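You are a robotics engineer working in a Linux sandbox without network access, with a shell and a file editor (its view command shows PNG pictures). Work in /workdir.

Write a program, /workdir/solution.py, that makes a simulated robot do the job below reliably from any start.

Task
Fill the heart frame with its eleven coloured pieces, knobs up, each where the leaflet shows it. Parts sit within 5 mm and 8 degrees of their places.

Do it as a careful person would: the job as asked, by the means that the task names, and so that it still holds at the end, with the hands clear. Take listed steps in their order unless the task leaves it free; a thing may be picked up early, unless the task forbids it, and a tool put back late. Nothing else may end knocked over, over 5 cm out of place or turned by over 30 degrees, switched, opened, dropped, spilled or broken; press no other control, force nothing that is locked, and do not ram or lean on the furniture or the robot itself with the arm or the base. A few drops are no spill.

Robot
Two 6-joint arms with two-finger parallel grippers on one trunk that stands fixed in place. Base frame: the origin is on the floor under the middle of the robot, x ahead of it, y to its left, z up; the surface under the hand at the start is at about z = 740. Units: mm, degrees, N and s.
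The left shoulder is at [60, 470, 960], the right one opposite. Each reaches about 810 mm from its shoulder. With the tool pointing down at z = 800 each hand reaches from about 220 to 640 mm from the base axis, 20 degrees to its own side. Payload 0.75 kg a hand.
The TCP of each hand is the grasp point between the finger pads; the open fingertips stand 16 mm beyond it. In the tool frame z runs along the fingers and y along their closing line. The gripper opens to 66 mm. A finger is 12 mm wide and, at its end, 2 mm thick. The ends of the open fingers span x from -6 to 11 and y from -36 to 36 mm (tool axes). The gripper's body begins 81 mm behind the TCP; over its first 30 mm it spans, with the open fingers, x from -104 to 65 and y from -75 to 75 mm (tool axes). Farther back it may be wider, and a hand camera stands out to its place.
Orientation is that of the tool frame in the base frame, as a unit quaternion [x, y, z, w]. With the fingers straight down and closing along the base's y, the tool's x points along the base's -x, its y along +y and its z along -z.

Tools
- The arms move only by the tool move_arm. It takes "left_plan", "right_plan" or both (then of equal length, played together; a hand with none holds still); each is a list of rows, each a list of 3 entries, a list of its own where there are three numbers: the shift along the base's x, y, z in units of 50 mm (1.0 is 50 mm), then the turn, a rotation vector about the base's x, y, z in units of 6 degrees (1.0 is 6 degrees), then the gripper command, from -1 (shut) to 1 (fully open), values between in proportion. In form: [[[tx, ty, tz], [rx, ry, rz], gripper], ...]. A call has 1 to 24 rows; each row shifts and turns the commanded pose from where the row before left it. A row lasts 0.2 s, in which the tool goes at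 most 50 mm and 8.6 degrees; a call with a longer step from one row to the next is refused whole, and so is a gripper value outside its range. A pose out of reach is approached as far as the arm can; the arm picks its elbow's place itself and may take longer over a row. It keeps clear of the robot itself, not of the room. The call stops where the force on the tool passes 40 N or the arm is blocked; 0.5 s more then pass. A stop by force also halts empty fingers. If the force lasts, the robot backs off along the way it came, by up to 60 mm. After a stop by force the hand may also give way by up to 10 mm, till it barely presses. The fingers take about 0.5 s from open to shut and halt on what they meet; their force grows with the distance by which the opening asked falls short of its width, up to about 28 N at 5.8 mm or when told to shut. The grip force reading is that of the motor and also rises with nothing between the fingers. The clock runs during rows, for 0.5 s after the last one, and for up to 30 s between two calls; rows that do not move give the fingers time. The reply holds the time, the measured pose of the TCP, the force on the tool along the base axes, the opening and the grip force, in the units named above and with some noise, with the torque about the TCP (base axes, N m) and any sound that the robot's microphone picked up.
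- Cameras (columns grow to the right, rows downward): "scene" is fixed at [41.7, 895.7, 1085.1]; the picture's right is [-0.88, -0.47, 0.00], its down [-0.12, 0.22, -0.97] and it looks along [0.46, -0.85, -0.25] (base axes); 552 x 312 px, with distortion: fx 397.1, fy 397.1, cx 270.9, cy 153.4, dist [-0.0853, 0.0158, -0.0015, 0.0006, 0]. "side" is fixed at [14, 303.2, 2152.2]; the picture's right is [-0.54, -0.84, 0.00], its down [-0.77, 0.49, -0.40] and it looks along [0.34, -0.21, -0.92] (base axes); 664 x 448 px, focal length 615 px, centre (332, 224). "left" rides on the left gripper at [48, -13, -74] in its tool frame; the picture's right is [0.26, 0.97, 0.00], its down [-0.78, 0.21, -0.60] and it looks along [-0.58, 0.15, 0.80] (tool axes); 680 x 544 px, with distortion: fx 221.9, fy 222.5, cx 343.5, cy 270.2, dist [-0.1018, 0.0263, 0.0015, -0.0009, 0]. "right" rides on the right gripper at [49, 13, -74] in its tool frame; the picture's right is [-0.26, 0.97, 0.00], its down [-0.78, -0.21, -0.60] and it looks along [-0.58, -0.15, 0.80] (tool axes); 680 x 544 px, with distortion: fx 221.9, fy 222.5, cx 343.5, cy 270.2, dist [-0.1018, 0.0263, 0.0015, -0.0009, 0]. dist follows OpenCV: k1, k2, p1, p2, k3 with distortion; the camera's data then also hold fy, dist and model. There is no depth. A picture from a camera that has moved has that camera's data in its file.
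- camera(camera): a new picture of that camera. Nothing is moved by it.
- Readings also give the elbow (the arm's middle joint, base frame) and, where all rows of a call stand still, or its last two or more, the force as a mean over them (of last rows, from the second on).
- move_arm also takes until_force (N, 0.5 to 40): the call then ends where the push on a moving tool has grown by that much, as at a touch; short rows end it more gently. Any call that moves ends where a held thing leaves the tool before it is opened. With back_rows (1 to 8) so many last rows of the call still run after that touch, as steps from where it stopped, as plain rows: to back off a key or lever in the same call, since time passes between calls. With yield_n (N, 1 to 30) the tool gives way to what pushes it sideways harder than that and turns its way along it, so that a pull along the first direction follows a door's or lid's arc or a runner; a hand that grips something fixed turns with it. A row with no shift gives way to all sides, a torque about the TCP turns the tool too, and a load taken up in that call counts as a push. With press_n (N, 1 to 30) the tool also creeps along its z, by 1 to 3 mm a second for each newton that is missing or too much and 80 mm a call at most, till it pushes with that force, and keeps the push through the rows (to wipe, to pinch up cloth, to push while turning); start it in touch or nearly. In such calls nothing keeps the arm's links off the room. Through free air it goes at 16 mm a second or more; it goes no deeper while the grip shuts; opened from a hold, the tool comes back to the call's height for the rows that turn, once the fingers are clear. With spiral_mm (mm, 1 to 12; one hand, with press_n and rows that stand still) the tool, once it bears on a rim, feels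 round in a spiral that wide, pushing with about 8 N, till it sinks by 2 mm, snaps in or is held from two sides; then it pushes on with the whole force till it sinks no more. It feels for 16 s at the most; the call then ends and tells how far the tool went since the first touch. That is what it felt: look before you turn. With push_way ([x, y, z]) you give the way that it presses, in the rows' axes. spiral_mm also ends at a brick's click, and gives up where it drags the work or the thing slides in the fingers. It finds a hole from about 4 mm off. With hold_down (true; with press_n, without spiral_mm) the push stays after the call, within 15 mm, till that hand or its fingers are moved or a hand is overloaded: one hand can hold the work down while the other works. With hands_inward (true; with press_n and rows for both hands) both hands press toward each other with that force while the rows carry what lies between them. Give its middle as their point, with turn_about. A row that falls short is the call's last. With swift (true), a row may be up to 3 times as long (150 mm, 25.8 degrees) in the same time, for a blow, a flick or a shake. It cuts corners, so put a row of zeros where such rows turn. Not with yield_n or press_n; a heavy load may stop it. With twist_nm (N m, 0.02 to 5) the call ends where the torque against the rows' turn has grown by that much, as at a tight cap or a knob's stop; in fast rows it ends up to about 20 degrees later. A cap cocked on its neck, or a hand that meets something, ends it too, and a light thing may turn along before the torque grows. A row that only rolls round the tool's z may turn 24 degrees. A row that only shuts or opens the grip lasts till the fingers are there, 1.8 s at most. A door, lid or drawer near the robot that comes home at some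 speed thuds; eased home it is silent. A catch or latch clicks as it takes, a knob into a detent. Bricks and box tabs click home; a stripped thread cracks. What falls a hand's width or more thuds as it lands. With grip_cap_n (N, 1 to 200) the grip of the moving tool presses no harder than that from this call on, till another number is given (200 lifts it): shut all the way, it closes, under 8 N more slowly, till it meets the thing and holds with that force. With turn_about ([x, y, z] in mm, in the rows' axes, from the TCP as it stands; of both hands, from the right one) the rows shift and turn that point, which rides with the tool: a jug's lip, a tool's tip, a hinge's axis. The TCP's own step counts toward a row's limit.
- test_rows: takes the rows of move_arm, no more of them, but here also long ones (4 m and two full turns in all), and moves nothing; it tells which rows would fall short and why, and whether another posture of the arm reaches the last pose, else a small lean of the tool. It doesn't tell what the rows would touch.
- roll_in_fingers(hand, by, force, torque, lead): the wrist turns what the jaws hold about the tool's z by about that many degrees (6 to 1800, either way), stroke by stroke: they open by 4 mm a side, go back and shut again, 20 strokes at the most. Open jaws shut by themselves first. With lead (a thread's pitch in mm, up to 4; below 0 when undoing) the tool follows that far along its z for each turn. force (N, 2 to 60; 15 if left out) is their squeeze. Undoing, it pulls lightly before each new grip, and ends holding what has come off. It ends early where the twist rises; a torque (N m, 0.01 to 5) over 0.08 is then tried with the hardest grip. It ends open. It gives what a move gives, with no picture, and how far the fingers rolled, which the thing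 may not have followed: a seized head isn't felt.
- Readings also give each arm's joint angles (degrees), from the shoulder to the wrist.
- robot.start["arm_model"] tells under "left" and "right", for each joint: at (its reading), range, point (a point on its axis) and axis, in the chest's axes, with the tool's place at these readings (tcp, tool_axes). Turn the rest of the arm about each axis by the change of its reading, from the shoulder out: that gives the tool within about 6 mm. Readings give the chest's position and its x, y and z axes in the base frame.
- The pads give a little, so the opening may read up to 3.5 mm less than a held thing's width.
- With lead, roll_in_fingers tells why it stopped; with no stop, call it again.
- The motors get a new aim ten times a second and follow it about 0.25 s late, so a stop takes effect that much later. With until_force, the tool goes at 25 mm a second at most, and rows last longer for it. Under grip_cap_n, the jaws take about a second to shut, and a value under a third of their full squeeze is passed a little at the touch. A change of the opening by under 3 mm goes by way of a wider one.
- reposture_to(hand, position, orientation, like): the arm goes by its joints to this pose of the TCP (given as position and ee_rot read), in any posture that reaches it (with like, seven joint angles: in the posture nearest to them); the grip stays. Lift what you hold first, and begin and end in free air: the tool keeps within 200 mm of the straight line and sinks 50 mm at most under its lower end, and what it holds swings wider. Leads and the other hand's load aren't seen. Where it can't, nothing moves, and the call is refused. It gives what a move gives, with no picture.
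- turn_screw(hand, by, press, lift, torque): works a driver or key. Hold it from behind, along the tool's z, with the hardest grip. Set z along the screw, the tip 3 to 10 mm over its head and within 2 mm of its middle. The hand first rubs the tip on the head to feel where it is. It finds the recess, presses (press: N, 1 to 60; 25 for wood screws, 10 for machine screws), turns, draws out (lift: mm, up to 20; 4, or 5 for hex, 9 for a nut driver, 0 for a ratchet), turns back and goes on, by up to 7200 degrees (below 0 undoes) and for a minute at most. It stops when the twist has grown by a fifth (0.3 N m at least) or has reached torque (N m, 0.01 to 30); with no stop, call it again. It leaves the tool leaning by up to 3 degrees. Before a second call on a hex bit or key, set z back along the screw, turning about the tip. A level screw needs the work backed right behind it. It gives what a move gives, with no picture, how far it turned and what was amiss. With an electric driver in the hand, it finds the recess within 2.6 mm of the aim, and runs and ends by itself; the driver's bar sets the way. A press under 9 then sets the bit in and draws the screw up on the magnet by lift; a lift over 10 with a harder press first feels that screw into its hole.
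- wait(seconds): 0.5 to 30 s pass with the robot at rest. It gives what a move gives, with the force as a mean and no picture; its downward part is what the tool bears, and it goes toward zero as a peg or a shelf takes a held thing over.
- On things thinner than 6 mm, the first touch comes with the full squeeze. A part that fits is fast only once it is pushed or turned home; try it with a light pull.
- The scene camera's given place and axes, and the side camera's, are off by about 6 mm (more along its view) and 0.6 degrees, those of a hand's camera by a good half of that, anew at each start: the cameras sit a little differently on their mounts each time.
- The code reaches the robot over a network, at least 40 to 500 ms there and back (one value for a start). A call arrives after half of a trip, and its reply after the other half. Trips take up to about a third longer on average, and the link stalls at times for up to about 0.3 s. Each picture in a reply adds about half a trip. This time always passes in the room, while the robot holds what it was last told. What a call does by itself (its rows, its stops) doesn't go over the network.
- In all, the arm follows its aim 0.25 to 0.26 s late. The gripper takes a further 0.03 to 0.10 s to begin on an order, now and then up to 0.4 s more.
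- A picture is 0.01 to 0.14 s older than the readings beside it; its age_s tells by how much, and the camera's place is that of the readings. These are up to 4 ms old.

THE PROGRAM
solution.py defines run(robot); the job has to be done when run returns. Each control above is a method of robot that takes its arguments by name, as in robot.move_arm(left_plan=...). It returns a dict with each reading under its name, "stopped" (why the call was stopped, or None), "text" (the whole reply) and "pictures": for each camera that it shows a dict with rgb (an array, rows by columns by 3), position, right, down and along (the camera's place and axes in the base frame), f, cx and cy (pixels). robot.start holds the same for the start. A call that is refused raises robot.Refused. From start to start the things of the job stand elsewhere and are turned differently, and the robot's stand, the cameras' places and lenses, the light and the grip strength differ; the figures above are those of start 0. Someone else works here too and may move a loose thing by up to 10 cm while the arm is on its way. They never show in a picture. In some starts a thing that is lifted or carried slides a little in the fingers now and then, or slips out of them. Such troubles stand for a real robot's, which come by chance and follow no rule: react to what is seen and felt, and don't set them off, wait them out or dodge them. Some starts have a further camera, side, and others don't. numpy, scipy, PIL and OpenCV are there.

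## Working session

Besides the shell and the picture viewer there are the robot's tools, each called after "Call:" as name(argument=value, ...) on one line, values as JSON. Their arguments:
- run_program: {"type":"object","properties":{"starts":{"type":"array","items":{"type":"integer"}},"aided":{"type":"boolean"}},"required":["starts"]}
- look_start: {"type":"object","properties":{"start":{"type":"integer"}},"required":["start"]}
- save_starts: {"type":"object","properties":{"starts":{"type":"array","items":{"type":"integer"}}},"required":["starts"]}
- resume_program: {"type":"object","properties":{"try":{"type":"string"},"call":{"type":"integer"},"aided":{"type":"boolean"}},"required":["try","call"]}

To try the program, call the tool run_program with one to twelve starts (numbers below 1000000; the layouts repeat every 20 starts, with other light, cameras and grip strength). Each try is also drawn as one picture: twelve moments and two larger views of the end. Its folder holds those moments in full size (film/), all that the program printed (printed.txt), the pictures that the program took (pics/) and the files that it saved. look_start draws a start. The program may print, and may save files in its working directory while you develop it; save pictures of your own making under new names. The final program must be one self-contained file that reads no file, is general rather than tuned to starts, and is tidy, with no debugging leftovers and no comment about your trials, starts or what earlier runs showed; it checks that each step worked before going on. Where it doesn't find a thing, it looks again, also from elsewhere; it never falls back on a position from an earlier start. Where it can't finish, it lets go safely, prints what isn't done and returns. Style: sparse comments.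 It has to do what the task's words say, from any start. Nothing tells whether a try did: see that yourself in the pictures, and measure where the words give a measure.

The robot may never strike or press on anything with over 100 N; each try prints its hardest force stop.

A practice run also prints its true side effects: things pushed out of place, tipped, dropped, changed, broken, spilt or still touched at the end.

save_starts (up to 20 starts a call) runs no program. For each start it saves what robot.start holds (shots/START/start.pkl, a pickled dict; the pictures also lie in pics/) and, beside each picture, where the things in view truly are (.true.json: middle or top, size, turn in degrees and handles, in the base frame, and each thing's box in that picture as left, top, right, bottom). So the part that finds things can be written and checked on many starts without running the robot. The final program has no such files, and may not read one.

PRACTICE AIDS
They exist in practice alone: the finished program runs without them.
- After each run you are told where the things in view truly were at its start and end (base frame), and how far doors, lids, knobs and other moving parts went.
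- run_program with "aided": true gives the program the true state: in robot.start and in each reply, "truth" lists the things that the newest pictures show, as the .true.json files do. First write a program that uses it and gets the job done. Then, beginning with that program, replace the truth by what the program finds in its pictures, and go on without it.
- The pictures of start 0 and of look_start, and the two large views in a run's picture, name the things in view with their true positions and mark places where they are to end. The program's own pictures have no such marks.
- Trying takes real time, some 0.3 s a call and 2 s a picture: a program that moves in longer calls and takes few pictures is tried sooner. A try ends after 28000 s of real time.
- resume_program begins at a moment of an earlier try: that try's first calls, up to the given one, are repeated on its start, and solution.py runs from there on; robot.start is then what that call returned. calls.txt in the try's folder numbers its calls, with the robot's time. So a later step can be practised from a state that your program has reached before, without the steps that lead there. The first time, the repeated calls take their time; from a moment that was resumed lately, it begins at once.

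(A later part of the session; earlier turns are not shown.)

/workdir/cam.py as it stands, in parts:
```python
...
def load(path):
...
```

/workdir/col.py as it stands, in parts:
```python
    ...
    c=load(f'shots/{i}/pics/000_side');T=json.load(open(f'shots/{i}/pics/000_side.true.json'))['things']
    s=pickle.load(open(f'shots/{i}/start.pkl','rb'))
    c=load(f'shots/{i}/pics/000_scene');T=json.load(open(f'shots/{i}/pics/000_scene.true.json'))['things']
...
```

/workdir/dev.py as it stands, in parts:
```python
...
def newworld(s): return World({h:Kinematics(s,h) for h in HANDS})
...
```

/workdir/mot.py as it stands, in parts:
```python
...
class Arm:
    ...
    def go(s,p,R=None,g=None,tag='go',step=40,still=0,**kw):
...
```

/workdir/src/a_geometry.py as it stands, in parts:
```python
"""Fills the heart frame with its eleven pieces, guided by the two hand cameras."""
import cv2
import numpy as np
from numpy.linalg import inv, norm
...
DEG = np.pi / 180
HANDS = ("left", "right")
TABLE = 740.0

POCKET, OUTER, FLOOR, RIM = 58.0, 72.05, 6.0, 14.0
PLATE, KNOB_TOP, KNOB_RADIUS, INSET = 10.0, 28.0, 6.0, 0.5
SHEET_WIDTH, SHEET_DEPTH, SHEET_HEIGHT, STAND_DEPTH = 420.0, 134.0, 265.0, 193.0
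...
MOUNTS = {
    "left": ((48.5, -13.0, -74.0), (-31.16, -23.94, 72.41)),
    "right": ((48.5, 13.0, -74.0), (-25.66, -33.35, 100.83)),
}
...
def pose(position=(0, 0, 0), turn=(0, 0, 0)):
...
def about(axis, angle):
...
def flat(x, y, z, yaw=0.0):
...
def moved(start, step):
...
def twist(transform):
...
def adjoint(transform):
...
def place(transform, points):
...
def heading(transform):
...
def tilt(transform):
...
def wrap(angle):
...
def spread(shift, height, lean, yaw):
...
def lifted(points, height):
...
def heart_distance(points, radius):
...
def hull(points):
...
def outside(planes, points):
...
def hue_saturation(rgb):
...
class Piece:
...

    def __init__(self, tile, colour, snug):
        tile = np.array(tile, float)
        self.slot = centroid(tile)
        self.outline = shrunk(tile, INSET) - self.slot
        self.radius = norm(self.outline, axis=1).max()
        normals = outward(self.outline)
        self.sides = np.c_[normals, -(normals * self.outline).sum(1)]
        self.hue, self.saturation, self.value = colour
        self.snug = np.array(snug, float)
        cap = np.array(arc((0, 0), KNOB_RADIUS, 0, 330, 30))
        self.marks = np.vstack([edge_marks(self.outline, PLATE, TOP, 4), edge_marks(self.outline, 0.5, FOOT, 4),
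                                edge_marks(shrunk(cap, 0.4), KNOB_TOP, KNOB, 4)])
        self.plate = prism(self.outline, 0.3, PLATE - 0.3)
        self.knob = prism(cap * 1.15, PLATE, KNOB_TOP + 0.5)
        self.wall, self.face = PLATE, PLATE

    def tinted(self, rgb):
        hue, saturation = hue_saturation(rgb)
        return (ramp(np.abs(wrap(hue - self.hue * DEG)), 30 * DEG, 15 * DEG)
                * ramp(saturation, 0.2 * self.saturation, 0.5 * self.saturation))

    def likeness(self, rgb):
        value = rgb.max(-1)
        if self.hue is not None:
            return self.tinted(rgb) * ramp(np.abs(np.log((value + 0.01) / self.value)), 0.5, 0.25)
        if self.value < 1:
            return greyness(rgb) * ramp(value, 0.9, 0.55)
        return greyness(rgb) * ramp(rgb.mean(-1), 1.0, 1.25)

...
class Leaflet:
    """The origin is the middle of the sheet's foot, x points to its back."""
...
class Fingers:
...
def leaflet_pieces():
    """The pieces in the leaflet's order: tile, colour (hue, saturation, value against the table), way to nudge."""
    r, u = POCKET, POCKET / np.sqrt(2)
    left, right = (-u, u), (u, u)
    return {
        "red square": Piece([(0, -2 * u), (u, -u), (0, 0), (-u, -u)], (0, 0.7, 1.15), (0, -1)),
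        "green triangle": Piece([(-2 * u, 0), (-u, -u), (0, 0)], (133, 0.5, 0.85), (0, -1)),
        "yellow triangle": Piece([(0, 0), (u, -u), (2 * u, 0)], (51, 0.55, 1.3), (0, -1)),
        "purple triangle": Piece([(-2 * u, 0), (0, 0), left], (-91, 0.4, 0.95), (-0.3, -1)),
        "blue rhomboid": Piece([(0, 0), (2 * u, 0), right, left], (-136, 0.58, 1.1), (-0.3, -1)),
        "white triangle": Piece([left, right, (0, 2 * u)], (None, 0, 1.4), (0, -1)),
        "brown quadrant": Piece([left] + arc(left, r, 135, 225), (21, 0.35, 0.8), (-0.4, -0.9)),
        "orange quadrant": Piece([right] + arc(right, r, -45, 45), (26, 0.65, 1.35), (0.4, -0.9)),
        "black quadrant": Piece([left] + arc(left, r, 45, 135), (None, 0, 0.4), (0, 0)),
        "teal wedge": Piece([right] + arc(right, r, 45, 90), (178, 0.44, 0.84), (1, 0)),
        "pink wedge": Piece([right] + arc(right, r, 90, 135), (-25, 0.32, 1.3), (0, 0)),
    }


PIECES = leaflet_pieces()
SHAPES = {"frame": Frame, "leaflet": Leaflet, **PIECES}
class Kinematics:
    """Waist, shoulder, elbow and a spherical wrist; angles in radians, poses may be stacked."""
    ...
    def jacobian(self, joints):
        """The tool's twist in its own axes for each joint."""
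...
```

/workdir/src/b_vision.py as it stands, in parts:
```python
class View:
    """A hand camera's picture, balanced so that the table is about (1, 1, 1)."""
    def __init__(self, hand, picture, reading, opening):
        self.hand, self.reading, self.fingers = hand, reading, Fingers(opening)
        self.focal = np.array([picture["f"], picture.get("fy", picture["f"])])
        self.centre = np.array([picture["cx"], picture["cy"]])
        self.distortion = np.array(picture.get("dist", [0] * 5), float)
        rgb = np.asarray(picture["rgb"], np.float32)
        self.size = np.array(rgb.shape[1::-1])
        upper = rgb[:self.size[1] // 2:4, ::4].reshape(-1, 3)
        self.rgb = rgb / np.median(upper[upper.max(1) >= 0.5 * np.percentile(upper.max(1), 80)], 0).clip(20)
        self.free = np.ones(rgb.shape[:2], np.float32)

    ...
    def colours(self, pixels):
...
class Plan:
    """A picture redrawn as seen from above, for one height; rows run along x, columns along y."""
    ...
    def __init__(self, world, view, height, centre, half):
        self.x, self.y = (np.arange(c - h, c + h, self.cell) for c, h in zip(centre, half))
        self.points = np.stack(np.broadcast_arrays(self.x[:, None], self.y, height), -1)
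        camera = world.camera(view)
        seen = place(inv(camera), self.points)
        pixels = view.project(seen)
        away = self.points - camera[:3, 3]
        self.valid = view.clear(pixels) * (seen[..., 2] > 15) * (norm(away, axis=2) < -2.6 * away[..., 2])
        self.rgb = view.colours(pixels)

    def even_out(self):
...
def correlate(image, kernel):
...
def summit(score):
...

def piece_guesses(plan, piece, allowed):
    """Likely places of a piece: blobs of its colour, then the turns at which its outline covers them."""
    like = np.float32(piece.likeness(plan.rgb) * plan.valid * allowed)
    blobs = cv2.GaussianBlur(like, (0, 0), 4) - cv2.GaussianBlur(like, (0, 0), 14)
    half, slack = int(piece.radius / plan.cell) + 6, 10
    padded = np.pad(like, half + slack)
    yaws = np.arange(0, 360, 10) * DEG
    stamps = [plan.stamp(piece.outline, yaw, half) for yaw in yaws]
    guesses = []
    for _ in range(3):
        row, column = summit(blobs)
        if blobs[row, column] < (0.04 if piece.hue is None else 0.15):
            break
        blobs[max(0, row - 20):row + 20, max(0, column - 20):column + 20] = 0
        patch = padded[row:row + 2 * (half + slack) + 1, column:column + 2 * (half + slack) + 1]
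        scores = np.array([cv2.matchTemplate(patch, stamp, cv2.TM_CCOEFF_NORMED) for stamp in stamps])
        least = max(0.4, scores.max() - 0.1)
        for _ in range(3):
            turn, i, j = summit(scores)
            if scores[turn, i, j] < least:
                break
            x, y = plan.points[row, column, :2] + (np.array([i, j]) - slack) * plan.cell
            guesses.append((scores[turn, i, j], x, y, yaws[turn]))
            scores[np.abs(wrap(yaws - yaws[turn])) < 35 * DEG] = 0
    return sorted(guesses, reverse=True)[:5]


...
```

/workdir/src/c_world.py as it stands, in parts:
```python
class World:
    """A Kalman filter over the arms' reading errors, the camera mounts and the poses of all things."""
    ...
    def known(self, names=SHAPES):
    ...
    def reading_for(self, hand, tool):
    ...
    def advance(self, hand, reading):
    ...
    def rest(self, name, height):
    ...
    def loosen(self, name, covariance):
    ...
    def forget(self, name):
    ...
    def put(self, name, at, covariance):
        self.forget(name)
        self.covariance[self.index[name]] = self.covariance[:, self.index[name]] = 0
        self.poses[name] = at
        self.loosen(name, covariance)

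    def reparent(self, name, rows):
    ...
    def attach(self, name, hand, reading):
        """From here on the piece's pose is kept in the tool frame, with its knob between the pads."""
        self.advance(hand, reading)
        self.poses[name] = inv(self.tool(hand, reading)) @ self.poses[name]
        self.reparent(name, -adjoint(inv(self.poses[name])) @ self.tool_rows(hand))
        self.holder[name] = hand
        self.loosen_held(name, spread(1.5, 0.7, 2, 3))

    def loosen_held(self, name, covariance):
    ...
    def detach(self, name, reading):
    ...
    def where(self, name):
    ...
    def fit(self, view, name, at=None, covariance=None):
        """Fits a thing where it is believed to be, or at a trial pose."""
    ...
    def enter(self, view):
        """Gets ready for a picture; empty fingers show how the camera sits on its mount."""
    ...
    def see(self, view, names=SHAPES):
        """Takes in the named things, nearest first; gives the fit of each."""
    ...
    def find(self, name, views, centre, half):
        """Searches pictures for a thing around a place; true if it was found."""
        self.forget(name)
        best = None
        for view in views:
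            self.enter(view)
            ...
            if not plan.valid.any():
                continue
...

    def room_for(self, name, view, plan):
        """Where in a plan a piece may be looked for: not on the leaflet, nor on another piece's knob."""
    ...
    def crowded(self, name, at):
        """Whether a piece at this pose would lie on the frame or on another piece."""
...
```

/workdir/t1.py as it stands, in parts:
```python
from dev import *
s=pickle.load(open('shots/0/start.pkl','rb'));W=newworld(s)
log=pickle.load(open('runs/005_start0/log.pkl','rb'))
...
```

View /workdir/tmp/a.png

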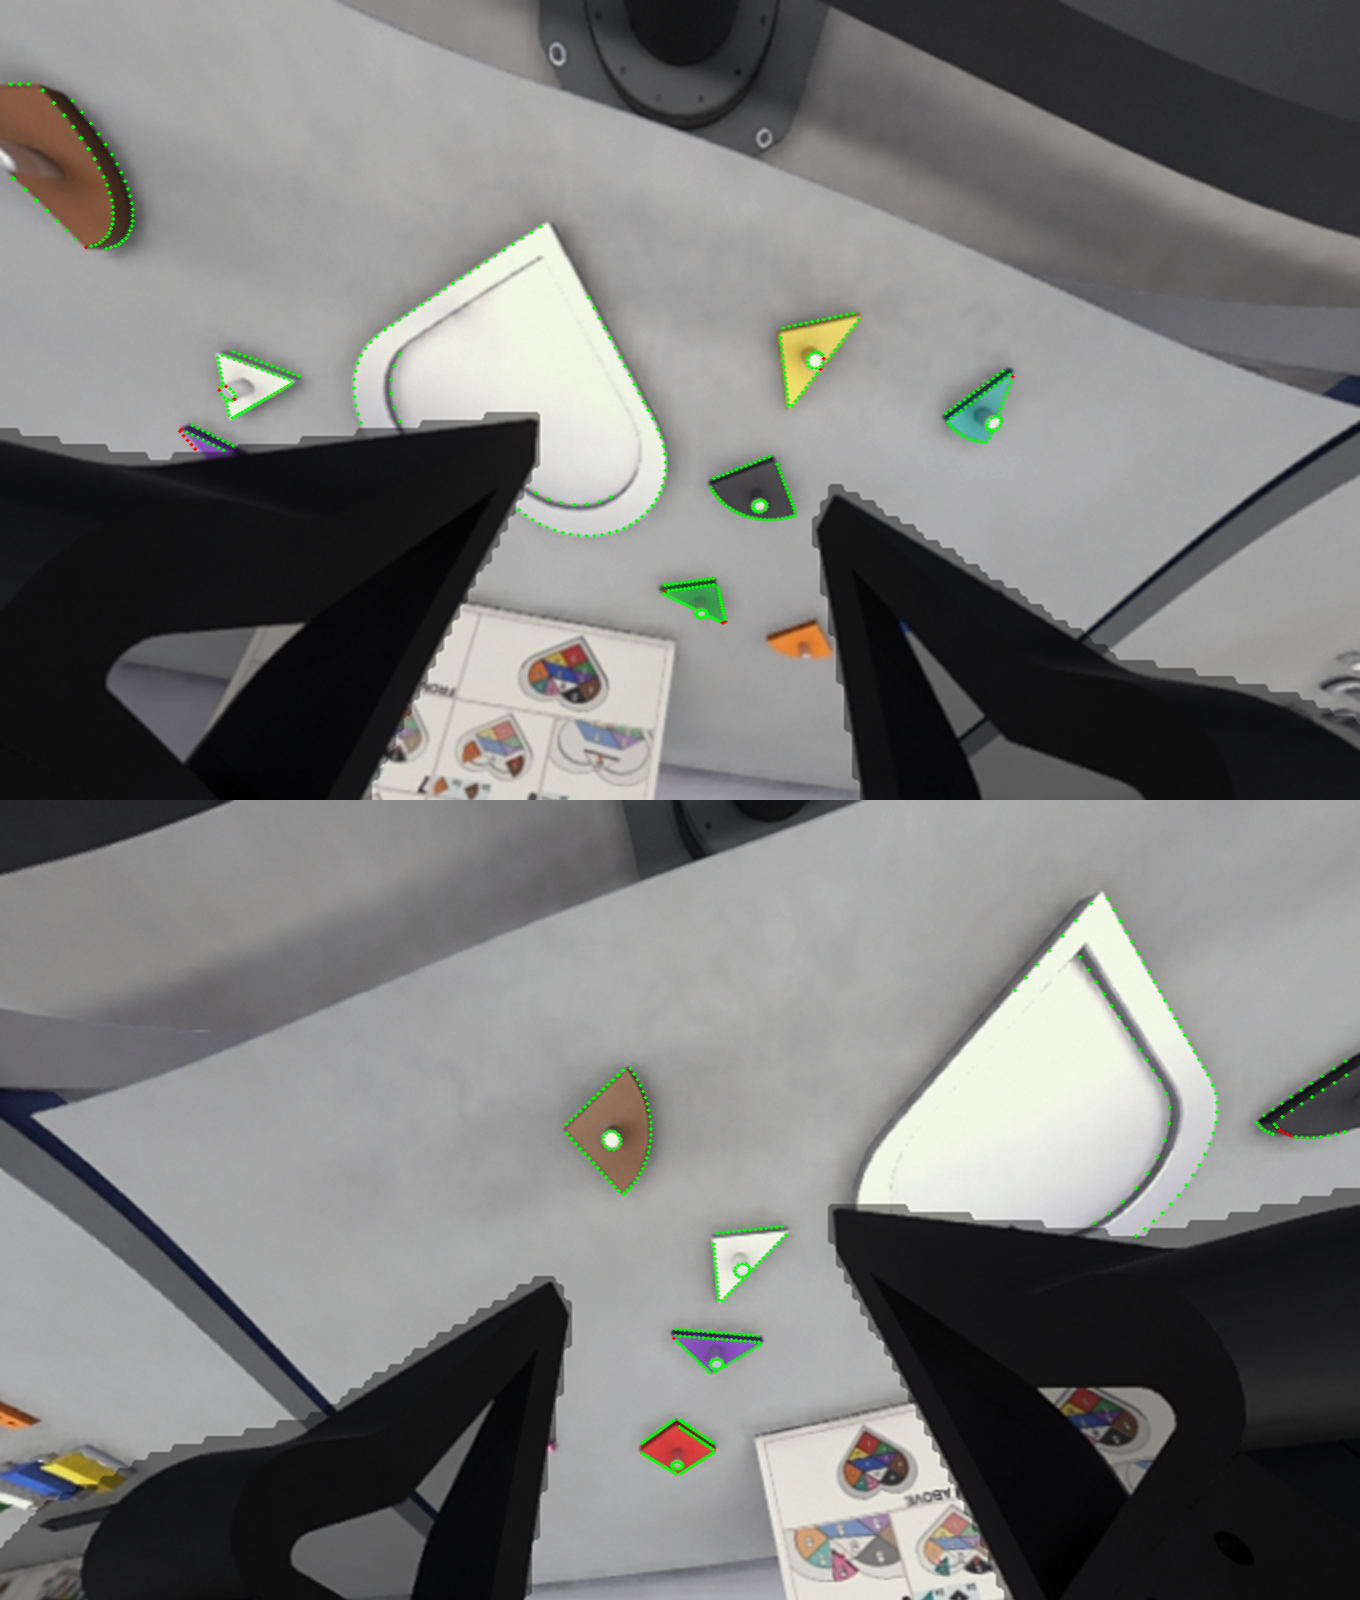

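```bash
cd /workdir && python3 - <<'EOF'
import re,pickle
s=pickle.load(open('shots/0/start.pkl','rb'));print(s['left_position'],s['left_ee_rot'],s['left_width'],{k:v for k,v in s['pictures']['left'].items() if k!='rgb'})
p='src/a_geometry.py';t=open(p).read()
t=t.replace('''    def __init__(self, tile, colour, snug):
''','''    def __init__(self, tile, colour, snug, symmetry=1):
''').replace('''        self.hue, self.saturation, self.value = colour
        self.snug = np.array(snug, float)
''','''        self.colour, self.snug = np.array(colour), np.array(snug, float)
        self.hue, self.saturation = hue_saturation(self.colour)
        self.value, self.grey = max(colour), self.saturation < 0.1
        self.twins = about("z", np.arange(symmetry) * 2 * np.pi / symmetry)
''').replace("wrap(hue - self.hue * DEG)","wrap(hue - self.hue)").replace("if self.hue is not None:","if not self.grey:")
t=t.replace("np.log((value + 0.01) / self.value)), 0.5, 0.25)","np.log((value + 0.01) / self.value)), 0.6, 0.3)")
for a,b in (("(0, 0.7, 1.15), (0, -1))","(1.2, 0.37, 0.36), (0, -1), 4)"),("(133, 0.5, 0.85)","(0.39, 0.87, 0.5)"),("(51, 0.55, 1.3)","(1.32, 1.2, 0.5)"),("(-91, 0.4, 0.95)","(0.73, 0.51, 0.98)"),("(-136, 0.58, 1.1), (-0.3, -1))","(0.4, 0.6, 1.13), (-0.3, -1), 2)"),("(None, 0, 1.4)","(1.4, 1.4, 1.36)"),("(21, 0.35, 0.8)","(0.84, 0.59, 0.46)"),("(26, 0.65, 1.35)","(1.35, 0.78, 0.33)"),("(None, 0, 0.4)","(0.41, 0.41, 0.42)"),("(178, 0.44, 0.84)","(0.42, 0.84, 0.84)"),("(-25, 0.32, 1.3)","(1.35, 0.82, 1.05)")):
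    assert a in t;t=t.replace(a,b)
t=t.replace("tile, colour (hue, saturation, value against the table), way to nudge.","tile, colour against the table's, way to push it snug.")
open(p,'w').write(t)
p='src/b_vision.py';t=open(p).read()
t=t.replace('''        self.rgb = rgb / np.median(upper[upper.max(1) >= 0.5 * np.percentile(upper.max(1), 80)], 0).clip(20)
''','''        table = np.median(upper[upper.max(1) >= 0.5 * np.percentile(upper.max(1), 80)], 0).clip(20)
        self.rgb, self.ceiling = rgb / table, 255 / table
''').replace("        self.rgb = view.colours(pixels)\n","        self.rgb, self.ceiling = view.colours(pixels), view.ceiling\n")
t=t.replace("(0.04 if piece.hue is None else 0.15)","(0.04 if piece.grey else 0.15)")
t=t.replace('''        blobs[max(0, row - 20):row + 20, max(0, column - 20):column + 20] = 0
''','''        near = np.s_[max(0, row - 15):row + 15, max(0, column - 15):column + 15]
        blobs[max(0, row - 20):row + 20, max(0, column - 20):column + 20] = 0
        if not piece.grey and nearest_colour(plan.rgb[near][like[near] > 0.5 * like[near].max()], plan) is not piece:
            continue
''').replace('''def piece_guesses(''','''def nearest_colour(samples, plan):
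    tone = np.median(samples, 0)
    return min(PIECES.values(), key=lambda piece: norm(np.minimum(piece.colour, plan.ceiling) - tone)
               + (piece.grey or piece.tinted(tone) == 0))


def piece_guesses(''')
t+='''

def leaflet_guesses(plans):
    """The sheet's foot is a straight edge of known length, bright on its far side."""
    total = count = 0
    for plan in plans:
        grey = cv2.GaussianBlur(plan.rgb.min(2), (0, 0), 1.5)
        rise = np.roll(grey, -4, 0) - np.roll(grey, 4, 0)
        valid = cv2.erode(plan.valid, np.ones((11, 11), np.uint8))
        total, count = total + valid * np.tanh(rise / 0.15), count + valid
    rise = np.float32(total / (count + 0.5))[::2, ::2]
    cell = 2 * Plan.cell
    along = np.arange(-0.6 * SHEET_WIDTH, 0.6 * SHEET_WIDTH, cell)
    half = len(along) // 2 + 2
    guesses = []
    for yaw in np.arange(-40, 41, 1.5) * DEG:
        kernel = np.zeros((2 * half + 1, 2 * half + 1))
        cells = np.round(np.outer((-np.sin(yaw), np.cos(yaw)), along) / cell).astype(int) + half
        np.add.at(kernel, tuple(cells), np.where(np.abs(along) < SHEET_WIDTH / 2, 1, -1.5) * cell / SHEET_WIDTH)
        score = correlate(rise, kernel)
        row, column = summit(score)
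        guesses.append((score[row, column], plans[0].x[2 * row], plans[0].y[2 * column], yaw))
    return sorted(guesses, reverse=True)[:3]
'''
open(p,'w').write(t)
p='src/c_world.py';t=open(p).read()
t=t.replace("spread(1.5, 0.7, 2, 3))","spread(1.5, 0.6, 0.7, 3))").replace('''        self.loosen(name, covariance)
        axis = ''','''        rocking = np.r_[0, 0, 0, np.cross(self.poses[name][1, :3], (0, 0, 1))] * 3 * DEG
        self.loosen(name, covariance + np.outer(rocking, rocking))
        axis = ''')
t=t.replace('''    def room_for(''','''    def find_leaflet(self, views, centre, half):
        plans = []
        for view in views:
            self.enter(view)
            plans.append(Plan(self, view, TABLE, centre, half))
        for score, x, y, yaw in leaflet_guesses(plans)[:1]:
            self.put("leaflet", flat(x, y, TABLE, yaw), spread(8, 1, 0.5, 1.5))
            if score > 0.25 and sum(self.see(view, ["leaflet"])["leaflet"].good for view in views) >= 2:
                return True
        self.forget("leaflet")
        return False

    def room_for(''')
open(p,'w').write(t)
EOF
cat > src/d_motion.py <<'EOF'


class Setback(Exception):
    """A step didn't work; the piece is to be looked at and tried again."""


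class Arm:
    """Moves an arm to given readings, aiming past them by what its joints are found to lag."""
    BAND = np.array([0.15, 0.95, 0.3, 0.25, 0.25, 0.35]) * DEG

    def __init__(self, robot, hand, kinematics):
        self.robot, self.hand, self.kinematics = robot, hand, kinematics
        self.note(robot.start)
        self.grip = self.width / 33 - 1
        picture = robot.start["pictures"][hand]
        camera = self.camera_pose(picture)
        self.mount = pose(MOUNTS[hand][0], twist(inv(self.reading) @ camera)[3:])
        self.camera_shift = camera[:3, 3] - (self.reading @ self.mount)[:3, 3]
        self.first_view = View(hand, picture, self.reading, self.width)
        # Lag: the unknown offset of the commanded pose, each joint's bias, and its friction band.
        self.lag = np.r_[np.zeros(12), self.BAND]
        self.lag_covariance = np.diag(np.r_[np.zeros(6), np.full(6, 0.2 * DEG), 0.25 * self.BAND] ** 2)
        self.lose_aim()

    @staticmethod
    def camera_pose(picture):
        axes = np.array([picture["right"], picture["down"], picture["along"]]).T
        return pose(picture["position"], Rotation.from_matrix(axes).as_rotvec())

    def note(self, reply):
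        self.reading = pose(reply[self.hand + "_position"], Rotation.from_quat(reply[self.hand + "_ee_rot"]).as_rotvec())
        self.width = reply[self.hand + "_width"]

    def lose_aim(self):
        self.aim = self.reading
        self.lag[:6] = self.lag_covariance[:6] = self.lag_covariance[:, :6] = 0
        self.lag_covariance[:6, :6] = spread(3, 8, 0.6, 0.4)

    def look(self):
        picture = self.robot.camera(camera=self.hand)["pictures"][self.hand]
        self.reading = pose(-self.camera_shift) @ self.camera_pose(picture) @ inv(self.mount)
        return View(self.hand, picture, self.reading, self.width)

    def lag_rows(self, joints, ways):
        offset = block_diag(self.kinematics.tool(joints)[:3, :3].T, np.eye(3))
        return np.c_[np.linalg.solve(self.kinematics.jacobian(joints), offset), np.eye(6), np.diag(ways)]

    def learn(self, before, ways):
        joints = self.kinematics.joints(self.reading)
        distance = min(norm(joints - before), 1)
        self.lag_covariance[6:12, 6:12] += np.diag((0.004 + 0.15 * distance) * self.BAND ** 2)
        sliding = (joints - before) * ways > 0.05 * DEG
        rows = self.lag_rows(joints, ways)
        miss = wrap(self.kinematics.joints(self.aim) - joints) - rows @ self.lag
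        noise = self.BAND * np.where(sliding, 0.2, np.where(ways == 0, 2, 0.35))
        gain = self.lag_covariance @ rows.T @ inv(rows @ self.lag_covariance @ rows.T + np.diag(noise ** 2))
        self.lag += gain @ miss
        self.lag_covariance -= gain @ rows @ self.lag_covariance

    def play(self, aims):
        rows = []
        for aim in aims:
            shift = (aim[:3, 3] - self.aim[:3, 3]) / 50
            turn = twist(aim @ inv(self.aim))[3:] / (6 * DEG)
            count = int(max(norm(shift) / 0.95, norm(turn) / 1.4)) + 1
            rows += [[(shift / count).tolist(), (turn / count).tolist(), float(self.grip)]] * count
            self.aim = aim
        for first in range(0, len(rows), 24):
            reply = self.robot.move_arm(**{self.hand + "_plan": rows[first:first + 24]})
            self.note(reply)
            if reply["stopped"]:
                self.lose_aim()
                raise Setback(f"the {self.hand} arm was stopped: {reply['stopped']}")
        miss = twist(inv(self.reading) @ self.aim)
        if norm(miss[:3]) > 45 or norm(miss[3:]) > 6 * DEG:
            self.lose_aim()
            raise Setback(f"the {self.hand} arm fell short")

    def follow(self, path, free=True):
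        """Goes through joint postures; free tells that nothing is touched on the way."""
        before = previous = self.kinematics.joints(self.reading)
        ways, aims = np.zeros(6), []
        for joints in path:
            stirring = np.abs(joints - previous) > 0.02 * DEG
            turned = np.where(stirring, np.sign(joints - previous), ways)
            if not aims:
                aims.append(self.kinematics.tool(previous + self.lag_rows(previous, 0.8 * turned) @ self.lag))
            before = np.where(turned != ways, previous, before)
            ways, previous = turned, np.where(stirring, joints, previous)
            aims.append(self.kinematics.tool(joints + self.lag_rows(joints, ways) @ self.lag))
        self.play(aims)
        if free:
            self.learn(before, ways)

    def relax(self):
        joints = self.kinematics.joints(self.reading)
        return self.kinematics.tool(joints + self.lag_rows(joints, np.zeros(6)) @ self.lag)

    def open(self, opening):
        """Takes the strain off the joints first, so that the arm doesn't spring when the fingers let go."""
        self.play([self.relax()])
        self.grip = opening / 33 - 1
        self.play([self.aim] * 2)

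    def holds(self):
        return self.grip < -0.9 and 7 < self.width < 16
EOF
cat > src/e_planner.py <<'EOF'


def leaned(lean):
    return about("y", np.pi - np.asarray(lean))


def raised(tool, by):
    return pose((0, 0, by)) @ tool


class Planner:
    """Chooses hands, grasps, spots and routes that are in reach and clear of everything."""
    PAD = np.array([2.5, 0, 9.0])
    YAWS, LEANS = np.arange(0, 360, 10) * DEG, np.arange(-30, 36, 5) * DEG
    LIMITS = np.array([(-150, -60, 22, -125, 14, -166), (150, 78.5, 150, 125, 120, 166)]) * DEG
    EASY = np.array([(-110, -40, 45, -70, 32, -125), (110, 68, 135, 70, 110, 125)]) * DEG
    BODY = np.array([(x, y, z) for xs, z in (((-104, -50, 10, 65), -81), ((-135, -30, 70), -130), ((-100, 60), -210))
                     for x in xs for y in (-75, -25, 25, 75)]
                    + [(66, -30, -58), (66, 30, -58), (-26, -60, -52), (-26, 60, -52)], float)

    def __init__(self, world):
        self.world, self.tabletop = world, None
        sines, cosines = np.sin(self.LEANS), np.cos(self.LEANS)
        heights = PLATE + 3 + 7 * cosines + np.maximum(7 * sines, -4.2 * sines)
        self.grasps = (about("z", self.YAWS)[:, None] @ flat(0, 0, heights) @ leaned(self.LEANS) @ pose(-self.PAD))
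        self.awkward = np.square(self.LEANS / DEG / np.where(self.LEANS > 0, 16, 20))

    def mark_tabletop(self):
        """Only the ground between the things is known to be table."""
        world = self.world
        points = [place(world.where(name), lifted(SHAPES[name].outline, 0))[:, :2]
                  for name in world.known(["frame", *PIECES])]
        self.tabletop = hull(np.vstack(points))

    def strain(self, hand, tools, opening=0.0, handled=None, slack=0.0):
        """How uneasy tool poses are; infinite where they are out of reach or touch something."""
        world, arm = self.world, self.world.kinematics[hand]
        joints = arm.joints(tools)
        below, above = ((joints - easy) / (limit - easy) for easy, limit in zip(self.EASY, self.LIMITS))
        tight = [np.maximum(below, above).clip(0)]
        body = place(tools, self.BODY)
        tight.append((58 - body[..., 2].min(-1, keepdims=True) + TABLE) / 20)
        tight.append((170 - norm(body[..., :2] - arm.shoulder[:2], axis=-1).min(-1, keepdims=True)) / 70)
        if "leaflet" in world.poses:
            planes = Leaflet.solid @ inv(world.poses["leaflet"])
            tight.append((50 - outside(planes, body).min(-1, keepdims=True)) / 35)
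        knobs = [place(world.where(name), np.array([(0, 0, KNOB_TOP - 1)]))[0]
                 for name in world.known(PIECES) if name != handled and name not in world.holder]
        if knobs:
            knobs = place(inv(tools), np.array(knobs))
            knobs[..., 1] = np.abs(knobs[..., 1]) - opening / 2
            gap = np.minimum(*(outside(part, knobs) for part in Fingers.parts[:2])) - KNOB_RADIUS
            tight.append((8 - gap.min(-1, keepdims=True)) / 7)
        tight = np.concatenate(tight, -1).clip(0)
        return np.where(tight.max(-1) > 1 + slack, np.inf, 4 * np.square(tight).sum(-1))

    def grasp_costs(self, hand, name, at, opening):
        tools = at[..., None, None, :, :] @ self.grasps
        return self.strain(hand, tools, opening, name) + 0.3 * self.strain(hand, raised(tools, HOVER), slack=0.1)

    def route(self, hand, start, goal, cargo=None):
        """Tool poses from start to goal, turning the way that the roll joint allows; None if there are none."""
        world, arm = self.world, self.world.kinematics[hand]
        ends = np.array([start, goal])
        joints = arm.joints(ends)
        rough = joints[:, 0] - joints[:, 5]
        yaws = rough + wrap(heading(ends) - rough)
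        rests = about("z", -yaws) @ ends
        swing = twist(inv(rests[0]) @ rests[1])[3:]
        count = int(max(norm(goal[:3, 3] - start[:3, 3]) / 28, np.hypot(yaws[1] - yaws[0], norm(swing)) / (7 * DEG))) + 2
        even = np.linspace(0, 1, count + 1)[1:]
        share = 0.6 * even + 0.4 * even ** 2 * (3 - 2 * even)
        best = np.inf, None
        for pivot, pace, bulge in product((0, arm.hand), (1, 0.5, 2), ((0, 0), (-60, 0), (-130, 0), (60, 0))):
            tools = about("z", yaws[0] + share ** pace * (yaws[1] - yaws[0])) @ rests[0] @ pose(turn=np.outer(share, swing))
            anchors = ends[:, :3, 3] - pivot * ends[:, :3, 2] * (1, 1, 0)
            tools[:, :3, 3] = (anchors[0] + np.outer(share, anchors[1] - anchors[0]) + pivot * tools[:, :3, 2] * (1, 1, 0)
                               + np.outer(4 * share * (1 - share), (*bulge, 0)))
            cost = self.strain(hand, tools, slack=0.25).mean() + abs(bulge[0]) / 60 + 0.3 * (pace != 1) + pivot / 500
            if np.abs(np.diff(arm.joints(tools), axis=0)).max() > 45 * DEG:
                continue
            if cargo:
                cost += max(0, outside(self.tabletop, tools[:, :2, 3]).max()) / 10
                if "leaflet" in world.poses:
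                    planes = Leaflet.solid @ inv(world.poses["leaflet"])
                    cost += 2 * max(0, PIECES[cargo].radius + 20 - outside(planes, tools[:, :3, 3] - (0, 0, 30)).min())
            if cost < best[0]:
                best = cost, tools
            if best[0] < 1:
                break
        return best[1]

    def free_spots(self, name):
        world, radius = self.world, PIECES[name].radius
        spots = np.array(list(product(np.arange(200, 700, 25), np.arange(-500, 501, 25), [TABLE])))
        gaps = [-outside(self.tabletop, spots[:, :2]) + radius / 2,
                heart_distance(place(inv(world.poses["frame"]), spots), OUTER) - 12]
        if "leaflet" in world.poses:
            gaps.append(outside(Leaflet.solid @ inv(world.poses["leaflet"]), spots + (0, 0, 60)) - 50)
        gaps += [outside(PIECES[other].sides, place(inv(world.where(other)), spots)[:, :2]) - 12
                 for other in world.known(PIECES) if other != name]
        return spots[np.min(gaps, 0) > radius]

    def transfer(self, name, goal, opening, may_stage=True):
        """The hand, the grasp and where the piece goes next: its goal, or a spot where it can be taken anew."""
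        at, goals = self.world.where(name), goal @ PIECES[name].twins
        taking = {hand: self.grasp_costs(hand, name, at, opening) + self.awkward for hand in HANDS}
        leaving = {hand: self.grasp_costs(hand, name, goals, RELEASE) for hand in HANDS}
        options = []
        for hand in HANDS:
            turns = np.abs(wrap(heading(goals) - heading(at)))[:, None, None]
            costs = taking[hand] + leaving[hand] + 0.3 * turns
            for twin, yaw, lean in zip(*np.unravel_index(np.argsort(costs, None)[:12], costs.shape)):
                options.append((costs[twin, yaw, lean], hand, self.grasps[yaw, lean], goals[twin], True))
        least = min(option[0] for option in options)
        spots = self.free_spots(name) if may_stage and least > 7 else np.zeros((0, 3))
        spots = spots[np.argsort(norm(spots - goal[:3, 3], axis=1))[:60:2]]
        for spot in spots:
            there = {hand: self.grasp_costs(hand, name, pose(spot), OPENING) for hand in HANDS}
            for turn, yaw in enumerate(self.YAWS):
                shifted = {hand: np.roll(there[hand], -turn, 0) for hand in HANDS}
                onward = min((shifted[hand] + leaving[hand] + self.awkward).min() for hand in HANDS)
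                for hand in HANDS:
                    costs = taking[hand] + shifted[hand] + 0.3 * abs(wrap(yaw - heading(at)))
                    options.append((6 + onward + costs.min(), hand, self.grasps[summit(-costs)], flat(*spot, yaw), False))
        for cost, hand, grasp, target, final in sorted(options, key=lambda option: option[0])[:25]:
            if np.isfinite(cost) and self.route(hand, raised(at @ grasp, HOVER), raised(target @ grasp, HOVER),
                                                name) is not None:
                return hand, grasp, target, final
        raise Setback("it is out of reach")

    def viewpoint(self, point, distance, yaw, hands=HANDS):
        """A hand and a tool pose whose camera looks down on a point, turned about as asked."""
        tools = (flat(*point, TABLE) @ about("z", self.YAWS)[:, None] @ leaned(self.LEANS)
                 @ pose((-40, 0, 74 - distance)))
        costs = np.array([self.strain(hand, tools) + 0.5 * self.awkward
                          + 4 * np.square(wrap(self.YAWS - yaw))[:, None] for hand in hands])
        best = summit(-costs)
        if not np.isfinite(costs[best]):
            raise Setback("no camera can look there")
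        return hands[best[0]], tools[best[1:]]

    def drop_pose(self, name, slot, neighbours):
        """The pose near a slot that leaves the most room to the rim and to the pieces that are in."""
        world, piece = self.world, PIECES[name]
        shifts = np.arange(-3, 3.1, 0.25)
        steps = np.array(list(product(shifts, shifts, np.array([-1, -0.5, 0, 0.5, 1]) * DEG)))
        trials = slot @ flat(steps[:, 0], steps[:, 1], 0, steps[:, 2])
        corners = place(trials, lifted(piece.outline, 0))
        gaps = [-heart_distance(place(inv(world.poses["frame"]), corners), POCKET).max(1)]
        for other in neighbours:
            there, shape = world.where(other), PIECES[other]
            theirs = place(inv(trials) @ there, lifted(shape.outline, 0))
            gaps.append(np.maximum(*((points[..., :2] @ sides[:, :2].T + sides[:, 2]).min(1).max(1) for points, sides in
                                     ((place(inv(there), corners), shape.sides), (theirs, piece.sides)))))
        gaps = np.minimum(gaps, 2.5)
        merit = gaps.min(0) + 0.2 * gaps.sum(0) - 0.03 * np.square(steps * (1, 1, 2 / DEG)).sum(1)
        return trials[merit.argmax()]
EOF
cat > src/f_job.py <<'EOF'


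class Job:
    AREA = (500, 0), (320, 700)

    def __init__(self, robot):
        kinematics = {hand: Kinematics(robot.start, hand) for hand in HANDS}
        self.arms = {hand: Arm(robot, hand, kinematics[hand]) for hand in HANDS}
        self.world = World(kinematics)
        self.planner = Planner(self.world)
        self.parked, self.placed, self.last_seen = set(), [], {}

    def tool(self, hand):
        return self.world.tool(hand, self.arms[hand].reading)

    def move(self, hand, tools, free=True):
        arm = self.arms[hand]
        self.parked.discard(hand)
        arm.follow([arm.kinematics.joints(self.world.reading_for(hand, tool)) for tool in tools], free)

    def glide(self, hand, goal, step=8.0, free=True):
        start = self.tool(hand)
        change = twist(inv(start) @ goal)
        count = int(max(norm(change[:3]) / step, norm(change[3:]) / (4 * DEG))) + 1
        self.move(hand, moved(start, np.outer(np.arange(1, count + 1) / count, change)), free)

    def miss(self, hand, goal, point):
        """How far a point of the tool is from its goal, and the turn still needed, in base axes."""
        tool = self.tool(hand)
        return np.r_[(goal - tool)[:3] @ np.r_[point, 1], twist(goal @ inv(tool))[3:]]

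    def align(self, hand, goal, point, across, upward):
        """Brings a point of the tool to its goal; the last of the way is made without the sticky shoulder."""
        arm = self.arms[hand]
        allowed = np.array([across, across, upward, 1.2 * DEG, 1.2 * DEG, 0.5 * DEG])
        for _ in range(5):
            miss = self.miss(hand, goal, point)
            if (np.abs(miss) < allowed).all():
                return
            if norm(miss[:2]) > 3 or (np.abs(miss) > allowed)[2:5].any():
                self.glide(hand, goal)
                continue
            joints = arm.kinematics.joints(arm.reading)
            axes = np.kron(np.eye(2), self.tool(hand)[:3, :3])
            slope = axes @ adjoint(pose(-point)) @ arm.kinematics.jacobian(joints) * (1, 0, 1, 1, 1, 1) / allowed[:, None]
            step = np.linalg.solve(slope.T @ slope + np.eye(6) / (2 * DEG) ** 2, slope.T @ (miss / allowed))
            arm.follow([joints + step])

    def rise(self, hand):
        tool = self.tool(hand)
        lack = TABLE + HOVER + 15 - place(tool, Planner.PAD[None])[0, 2]
        if lack > 8:
            self.glide(hand, raised(tool, lack + 5), 12)

    def travel(self, hand, goal, cargo=None):
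        for other in set(HANDS) - {hand}:
            self.park(other)
        self.fly(hand, goal, cargo)

    def fly(self, hand, goal, cargo=None):
        self.rise(hand)
        start = self.tool(hand)
        path = self.planner.route(hand, start, goal, cargo)
        if path is None and cargo is None:
            home = self.home(hand)
            legs = [self.planner.route(hand, start, home), self.planner.route(hand, home, goal)]
            path = None if any(leg is None for leg in legs) else np.concatenate(legs)
        if path is None:
            raise Setback("there is no clear way")
        self.move(hand, path)

    def home(self, hand):
        return pose(self.arms[hand].kinematics.shoulder + (270, 0, 10)) @ leaned(0)

    def park(self, hand):
        if hand not in self.parked:
            self.fly(hand, self.home(hand))
            self.parked.add(hand)

    def look(self, hand):
        view = self.arms[hand].look()
        return view, self.world.see(view)

    def look_at(self, point, distance, yaw):
        hand, tool = self.planner.viewpoint(point, distance, yaw)
        self.arms[hand].grip = 1
        self.travel(hand, tool)
        return self.arms[hand].look()

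    def sweep(self, yaw=0.0):
        """Pictures of the whole work area."""
        views = []
        for hand, side in zip(HANDS, (1, -1)):
            self.arms[hand].grip = 1
            for x, y, lean in ((380, 390, 0), (440, 390, 30), (430, 130, 30), (370, 130, 0)):
                self.travel(hand, flat(x, side * y, TABLE + 220, -side * yaw) @ leaned(lean * DEG))
                views.append(self.arms[hand].look())
        return views

    def find_all(self, views):
        world = self.world
        coloured = [name for name in PIECES if not PIECES[name].grey]
        for names in (coloured, ["frame"], ["leaflet"], PIECES):
            for name in names:
                if name == "leaflet" and name not in world.poses:
                    world.find_leaflet(views, *self.AREA)
                elif name not in world.poses and world.find(name, views, *self.AREA):
                    for view in views:
                        world.see(view, [name])
        return len(world.known()) == len(SHAPES)

    def survey(self):
        for yaw in (0, 50, -35):
            if self.find_all(self.sweep(yaw * DEG)):
                break
        if "frame" not in self.world.poses:
            raise Setback("the frame wasn't found")
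        self.planner.mark_tabletop()

    def search(self, name):
        """Looks for a lost thing around its last place, then everywhere."""
        world, near = self.world, self.last_seen.get(name)
        if near is not None:
            views = []
            for distance, yaw in ((240, 0), (300, 80), (300, -80)):
                views.append(self.look_at(near[:2, 3], distance, yaw * DEG))
                world.see(views[-1])
                if world.find(name, views[-1:], near[:2, 3], (200, 200)):
                    return
        for yaw in (0, 50):
            if world.find(name, self.sweep(yaw * DEG), *self.AREA):
                return
        raise Setback(f"the {name} wasn't found")

    def lose(self, name):
        self.last_seen[name] = self.world.where(name)
        self.world.forget(name)

    def slot(self, name):
        """The piece's place in the frame, turned as near as its symmetry allows to how it lies."""
        slots = self.world.poses["frame"] @ flat(*PIECES[name].slot, FLOOR) @ PIECES[name].twins
        return slots[np.abs(wrap(heading(slots) - heading(self.world.where(name)))).argmin()]

    def seated(self, name):
        if name not in self.world.poses:
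            return False
        off = inv(self.slot(name)) @ self.world.where(name)
        return norm(off[:2, 3]) < 3.8 and abs(off[2, 3]) < 2.2 and tilt(off) < 4 * DEG and abs(heading(off)) < 5 * DEG

    def check_grip(self, name, hand):
        if not self.arms[hand].holds():
            raise Setback("it slipped out")

    def sight_piece(self, name, hand, doubt):
        self.world.loosen(name, doubt)
        view, fits = self.look(hand)
        if not fits[name].good or fits[name].quality < 0.65:
            self.lose(name)
            self.world.find(name, [view], self.last_seen[name][:2, 3], (160, 160))
            if name not in self.world.poses or norm((self.world.where(name) - self.last_seen[name])[:3, 3]) > 8:
                raise Setback("it isn't where it was")

    def pick(self, name, hand, grasp, opening):
        world, arm = self.world, self.arms[hand]
        arm.grip = 1
        self.travel(hand, raised(world.where(name) @ grasp, HOVER + 5))
        self.sight_piece(name, hand, spread(1.5, 0, 0, 2))
        arm.grip = opening / 33 - 1
        self.glide(hand, world.where(name) @ pose((0, 0, 23)) @ grasp, 12)
        self.sight_piece(name, hand, spread(0.7, 0, 0, 1))
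        self.align(hand, world.where(name) @ pose((0, 0, 21)) @ grasp, Planner.PAD, 1.5, 4)
        self.glide(hand, world.where(name) @ pose((0, 0, 1)) @ grasp)
        self.align(hand, world.where(name) @ grasp, Planner.PAD, 1, 1.5)
        arm.open(0)
        if not arm.holds():
            raise Setback("the fingers missed the knob")
        world.attach(name, hand, arm.reading)
        self.glide(hand, raised(self.tool(hand), 14), 5)
        self.rise(hand)
        self.sight_held(name, hand)

    def sight_held(self, name, hand):
        """Measures how the piece sits in the fingers, and whatever else is in view."""
        world = self.world
        self.check_grip(name, hand)
        world.loosen_held(name, spread(0.2, 0.2, 0.3, 0.3))
        view, fits = self.look(hand)
        if not fits[name].good or fits[name].quality < 0.65:
            world.loosen_held(name, spread(3, 3, 7, 7))
            if not world.see(view, [name])[name].good:
                raise Setback("it can't be made out in the fingers")
        return view, fits

    def carrying(self, name, at):
        """The tool pose that brings the held piece to a pose."""
        return at @ inv(self.world.poses[name])

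    def bring(self, name, hand, at, across=0.35, upward=1.5):
        self.align(hand, self.carrying(name, at), self.world.poses[name][:3, 3], across, upward)

    def height(self, name, hand, over):
        return (inv(over) @ self.tool(hand) @ self.world.poses[name])[2, 3]

    def lower(self, name, hand, at):
        """Lowers the held piece till it stands at a pose; false if it bears on something higher."""
        for depth in (1, 2.5, 4):
            self.glide(hand, self.carrying(name, raised(at, -depth)), 4, free=False)
            self.check_grip(name, hand)
            if self.height(name, hand, at) < 1:
                return True
        return self.height(name, hand, at) < 2.5

    def let_go(self, name, hand, opening, height=None):
        world, arm = self.world, self.arms[hand]
        world.detach(name, arm.reading)
        world.loosen(name, spread(0.7, 2, 3, 1))
        if height is not None:
            world.rest(name, height)
        arm.open(opening)
        self.glide(hand, raised(self.tool(hand), 24), 5)

    def set_down(self, name, hand, spot):
        self.travel(hand, self.carrying(name, raised(spot, HOVER)), name)
        self.sight_held(name, hand)
        self.glide(hand, self.carrying(name, raised(spot, 8)))
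        self.let_go(name, hand, OPENING, TABLE if self.lower(name, hand, spot) else None)

    def sight_frame(self, name, hand):
        world = self.world
        view, fits = self.sight_held(name, hand)
        if not fits["frame"].good and fits["frame"].extent > 45:
            raise Setback("the frame isn't where it was")

    def insert(self, name, hand, target):
        world, piece = self.world, PIECES[name]
        self.travel(hand, self.carrying(name, raised(target, HOVER - FLOOR)), name)
        self.sight_frame(name, hand)
        for attempt in range(7):
            self.glide(hand, self.carrying(name, raised(self.drop_pose(name, attempt), PLATE + 5)))
            for _ in range(3):
                self.sight_frame(name, hand)
                above = raised(self.drop_pose(name, attempt), PLATE + 3.5)
                miss = self.miss(hand, self.carrying(name, above), world.poses[name][:3, 3])
                self.bring(name, hand, above)
                if norm(miss[:2]) < 1.2 and abs(miss[5]) < 1.2 * DEG:
                    break
            if self.lower(name, hand, raised(self.drop_pose(name, attempt), 4)):
                break
            self.sight_frame(name, hand)
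        else:
            raise Setback("it doesn't go in")
        push = world.poses["frame"][:3, :2] @ piece.snug
        if piece.snug.any():
            self.glide(hand, self.carrying(name, pose(push * 3 + (0, 0, 2.5)) @ self.slot(name)), 2, free=False)
        down = self.lower(name, hand, pose(push * 3) @ self.slot(name))
        self.sight_held(name, hand)
        self.let_go(name, hand, RELEASE, TABLE + FLOOR if down else None)
        self.arms[hand].grip = 1
        self.rise(hand)
        self.sight_piece(name, hand, spread(0.5, 0, 0, 0.5))

    def drop_pose(self, name, attempt):
        """Later attempts feel around the best pose."""
        neighbours = [other for other in self.placed if other != name and other in self.world.poses]
        reach = 0 if attempt < 2 else 0.5 * attempt ** 0.7
        return (self.planner.drop_pose(name, self.slot(name), neighbours)
                @ pose((reach * np.cos(2.4 * attempt), reach * np.sin(2.4 * attempt), 0)))

    def recover(self, name):
        """Leaves the hands empty and up after a setback."""
        world = self.world
        hand = world.holder.get(name)
        if hand and self.arms[hand].holds():
            self.rise(hand)
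            self.set_down(name, hand, self.planner.parking(name, hand))
        elif hand:
            world.advance(hand, self.arms[hand].reading)
            self.lose(name)
        for hand, arm in self.arms.items():
            if arm.grip < -0.9:
                arm.open(RELEASE)
            self.rise(hand)

    def fit_in(self, name):
        world = self.world
        for attempt in range(8):
            try:
                if name not in world.poses:
                    self.search(name)
                if not self.seated(name):
                    opening = RELEASE + 4 if world.crowded(name, world.where(name)) else OPENING
                    hand, grasp, target, final = self.planner.transfer(name, self.slot(name), opening)
                    self.pick(name, hand, grasp, opening)
                    if final:
                        self.insert(name, hand, target)
                    else:
                        self.set_down(name, hand, target)
                if self.seated(name):
                    self.placed.append(name)
                    return
            except Setback as setback:
                print(f"{name}: {setback}")
                self.recover(name)

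    def inspect(self):
        """Measures all pieces afresh from two sides."""
        world = self.world
        for name in world.known(PIECES):
            world.loosen(name, spread(1, 2, 3, 1.5))
        confirmed = set()
        for yaw in (-50, 50):
            middle = place(world.poses["frame"], np.array([(0, 12, 0)]))[0, :2]
            fits = world.see(self.look_at(middle, 230, yaw * DEG))
            confirmed |= {name for name, fit in fits.items() if fit.good}
        for name in set(world.known(PIECES)) - confirmed:
            self.lose(name)
        self.placed = [name for name in PIECES if self.seated(name)]

    def work(self):
        self.survey()
        for _ in range(3):
            for name in PIECES:
                if name not in self.placed:
                    self.fit_in(name)
            self.inspect()
            if len(self.placed) == len(PIECES):
                return


def run(robot):
    job = Job(robot)
    try:
        job.work()
    except (Setback, robot.Refused) as setback:
        print(f"Stopped early: {setback}")
    for hand in HANDS:
        job.park(hand)
    missing = [name for name in PIECES if name not in job.placed]
    print("Not in place: " + ", ".join(missing) if missing else "All eleven pieces are in place.")
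EOF
python3 - <<'EOF'
p='/workdir/src/a_geometry.py';t=open(p).read()
t=t.replace('import cv2\n','from itertools import product\n\nimport cv2\n').replace("TABLE = 740.0\n","TABLE = 740.0\nHOVER, OPENING, RELEASE = 50.0, 36.0, 20.0\n")
open(p,'w').write(t)
p='/workdir/src/e_planner.py';t=open(p).read()
t=t.replace('''    def viewpoint(''','''    def parking(self, name, hand):
        """A free spot nearby for the piece in a hand."""
        at, held = self.world.where(name), self.world.poses[name]
        spots = self.free_spots(name)
        targets = pose(spots)[:, None] @ about("z", heading(at) + self.YAWS)
        costs = (self.strain(hand, targets @ inv(held), OPENING, name, slack=0.2) + np.abs(wrap(self.YAWS))
                 + norm(spots - at[:3, 3], axis=1)[:, None] / 60)
        if not np.isfinite(costs).any():
            raise Setback("there is no spot to put it down")
        return targets[summit(-costs)]

    def viewpoint(''')
open(p,'w').write(t)
EOF
cat > truth.py <<'EOF'
from dev import *
OFF={}
def true_pose(t):
    n=t['name'];c=np.array(t['centre']);yaw=t['yaw']*DEG
    if n=='heart frame': return 'frame',flat(c[0],c[1],c[2]-7,yaw)@pose((0,-10.6,0))
    if n=='leaflet': return n,flat(c[0],c[1],740,yaw+np.pi/2)@pose((-96.5,0,0))
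    o=PIECES[n].outline;m=(o.max(0)+o.min(0))/2
    return n,flat(c[0],c[1],c[2]-14,yaw)@pose((-m[0],-m[1],0))
def layout(i):
    T={}
    for c in ('left','right','scene','side'):
        for t in json.load(open(f'/workdir/shots/{i}/pics/000_{c}.true.json'))['things']:
            n,p=true_pose(t);T[n]=p
    return T
EOF
cat > t2.py <<'EOF'
from truth import *
for i in range(20):
    s=pickle.load(open(f'shots/{i}/start.pkl','rb'));W=newworld(s);T=layout(i);P=Planner(W)
    for n,p in T.items(): W.put(n,p,np.eye(6))
    P.mark_tabletop();out=[];t0=time.time()
    for n in PIECES:
        if n not in T: out.append('?');continue
        o=''
        for k in range(3):
            try: h,g,t,f=P.transfer(n,W.poses['frame']@flat(*PIECES[n].slot,FLOOR),OPENING)
            except Setback: o+='X';break
            o+=h[0]+str(round(np.arcsin(-g[2,0])/DEG))+('' if f else '>');W.poses[n]=t
            if f:break
        out.append(o)
    print(i,'L' if 'leaflet' in T else ' ',' '.join(out),round(time.time()-t0))
EOF
python3 t2.py
```

```text
[329.7, 124.6, 999.2] [0.002, 1.0, 0.006, -0.005] 66.0 {'position': array([ 280.6,  111.4, 1073.7]), 'right': array([-0.2527,  0.9674,  0.0147]), 'down': array([0.7836, 0.1957, 0.5895]), 'along': array([ 0.5674,  0.1606, -0.8076]), 'f': 221.9, 'cx': 343.5, 'cy': 270.2, 'fy': 222.5, 'dist': array([-0.1018,  0.0263,  0.0015, -0.0009,  0.    ]), 'model': 'radial', 'age_s': 0.026}
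0   r20 l5 l10 r-25 l10 r-20 r30>l0 l25 l10 l-30 r15 1
1 L r25 l0 l0 r-20 l-5 r-10 r-25 l-25>l0 l20 l-10 r0 1
2   r0 l10 l25 r20 l30 r-20 r-30 l0>r0 l30 l0>r-15 r15 1
3   r-5 l15 l30 r20 l0>r20 r-25 r30 l30>r0 l30 l0>r10 r-20 2
4   r15 l20 l10 r-30 l10 r-30 r0>l-25 l15>r-15 l10 l-30 r25 1
5 L r0 l0 l-15 r-20 l-15 r-20 r30 l25 l10 l30 r15 0
6 L r0 l0 l15 r-5 l15 r0 r-20 l-15>r-15 l10 l30 r0 1
7   r15 l0 l-10 r0>l30 l10 r30 r0>l-25 l20>r-15 l10 l-30 r-5>l20 2
8   r25 l25 l-10 r-10 l5 r-10 r0 l0 l-15 l0 r10 0
9 L r5 l-15 l25 r20 l30 r-20 r25 l-25>r0 l30 l0>r10 r-15 2
10   r10 l25>r-15 r30 r-25 l0>r-15 r15 r25 l-15>r-5 l0>r25 l10>r10 r20 3
11 L r0 l-5>l35 l0>r-15 r0 l30 r-5 r0 l-25>r-25 l15 l-30 r15 3
12 L r0 l20 r25 r-5 l0>l35 r0 r-10 l0>r0 l30 l0>r0 r0 2
13 L r15 l-20 r30 r-5 l0>r0 r5 r15 l0>r0 l30 l0>r-5 r-10 2
14 L r0 l-10 r-25 r0 l-25 r-10 r-5 l15>r25 l-20 l-5>r0 r0 2
15   r0 l-25>r25 l-15 r0 l25 r-5 r0 l20 l-25>r30 r-25 r-5 2
16 L r0 l-20 r25 r-10 l0>r-10 r-10 r-20 l30>r-5 l30 l0>r0 r-15 2
17 L r0 l0 l10 r20 l10 r-20 r25 l-30 l-10 l-5>l25 r-15 1
18 L r0 l-15 l-30 r0 l30 r-5 r5 X r-20 r30 r-20 1
19 L r-5 l-15 l25 r-25 l30 r-25 r30 l0>r-5 l25 l-5>r-15 r20 2
```

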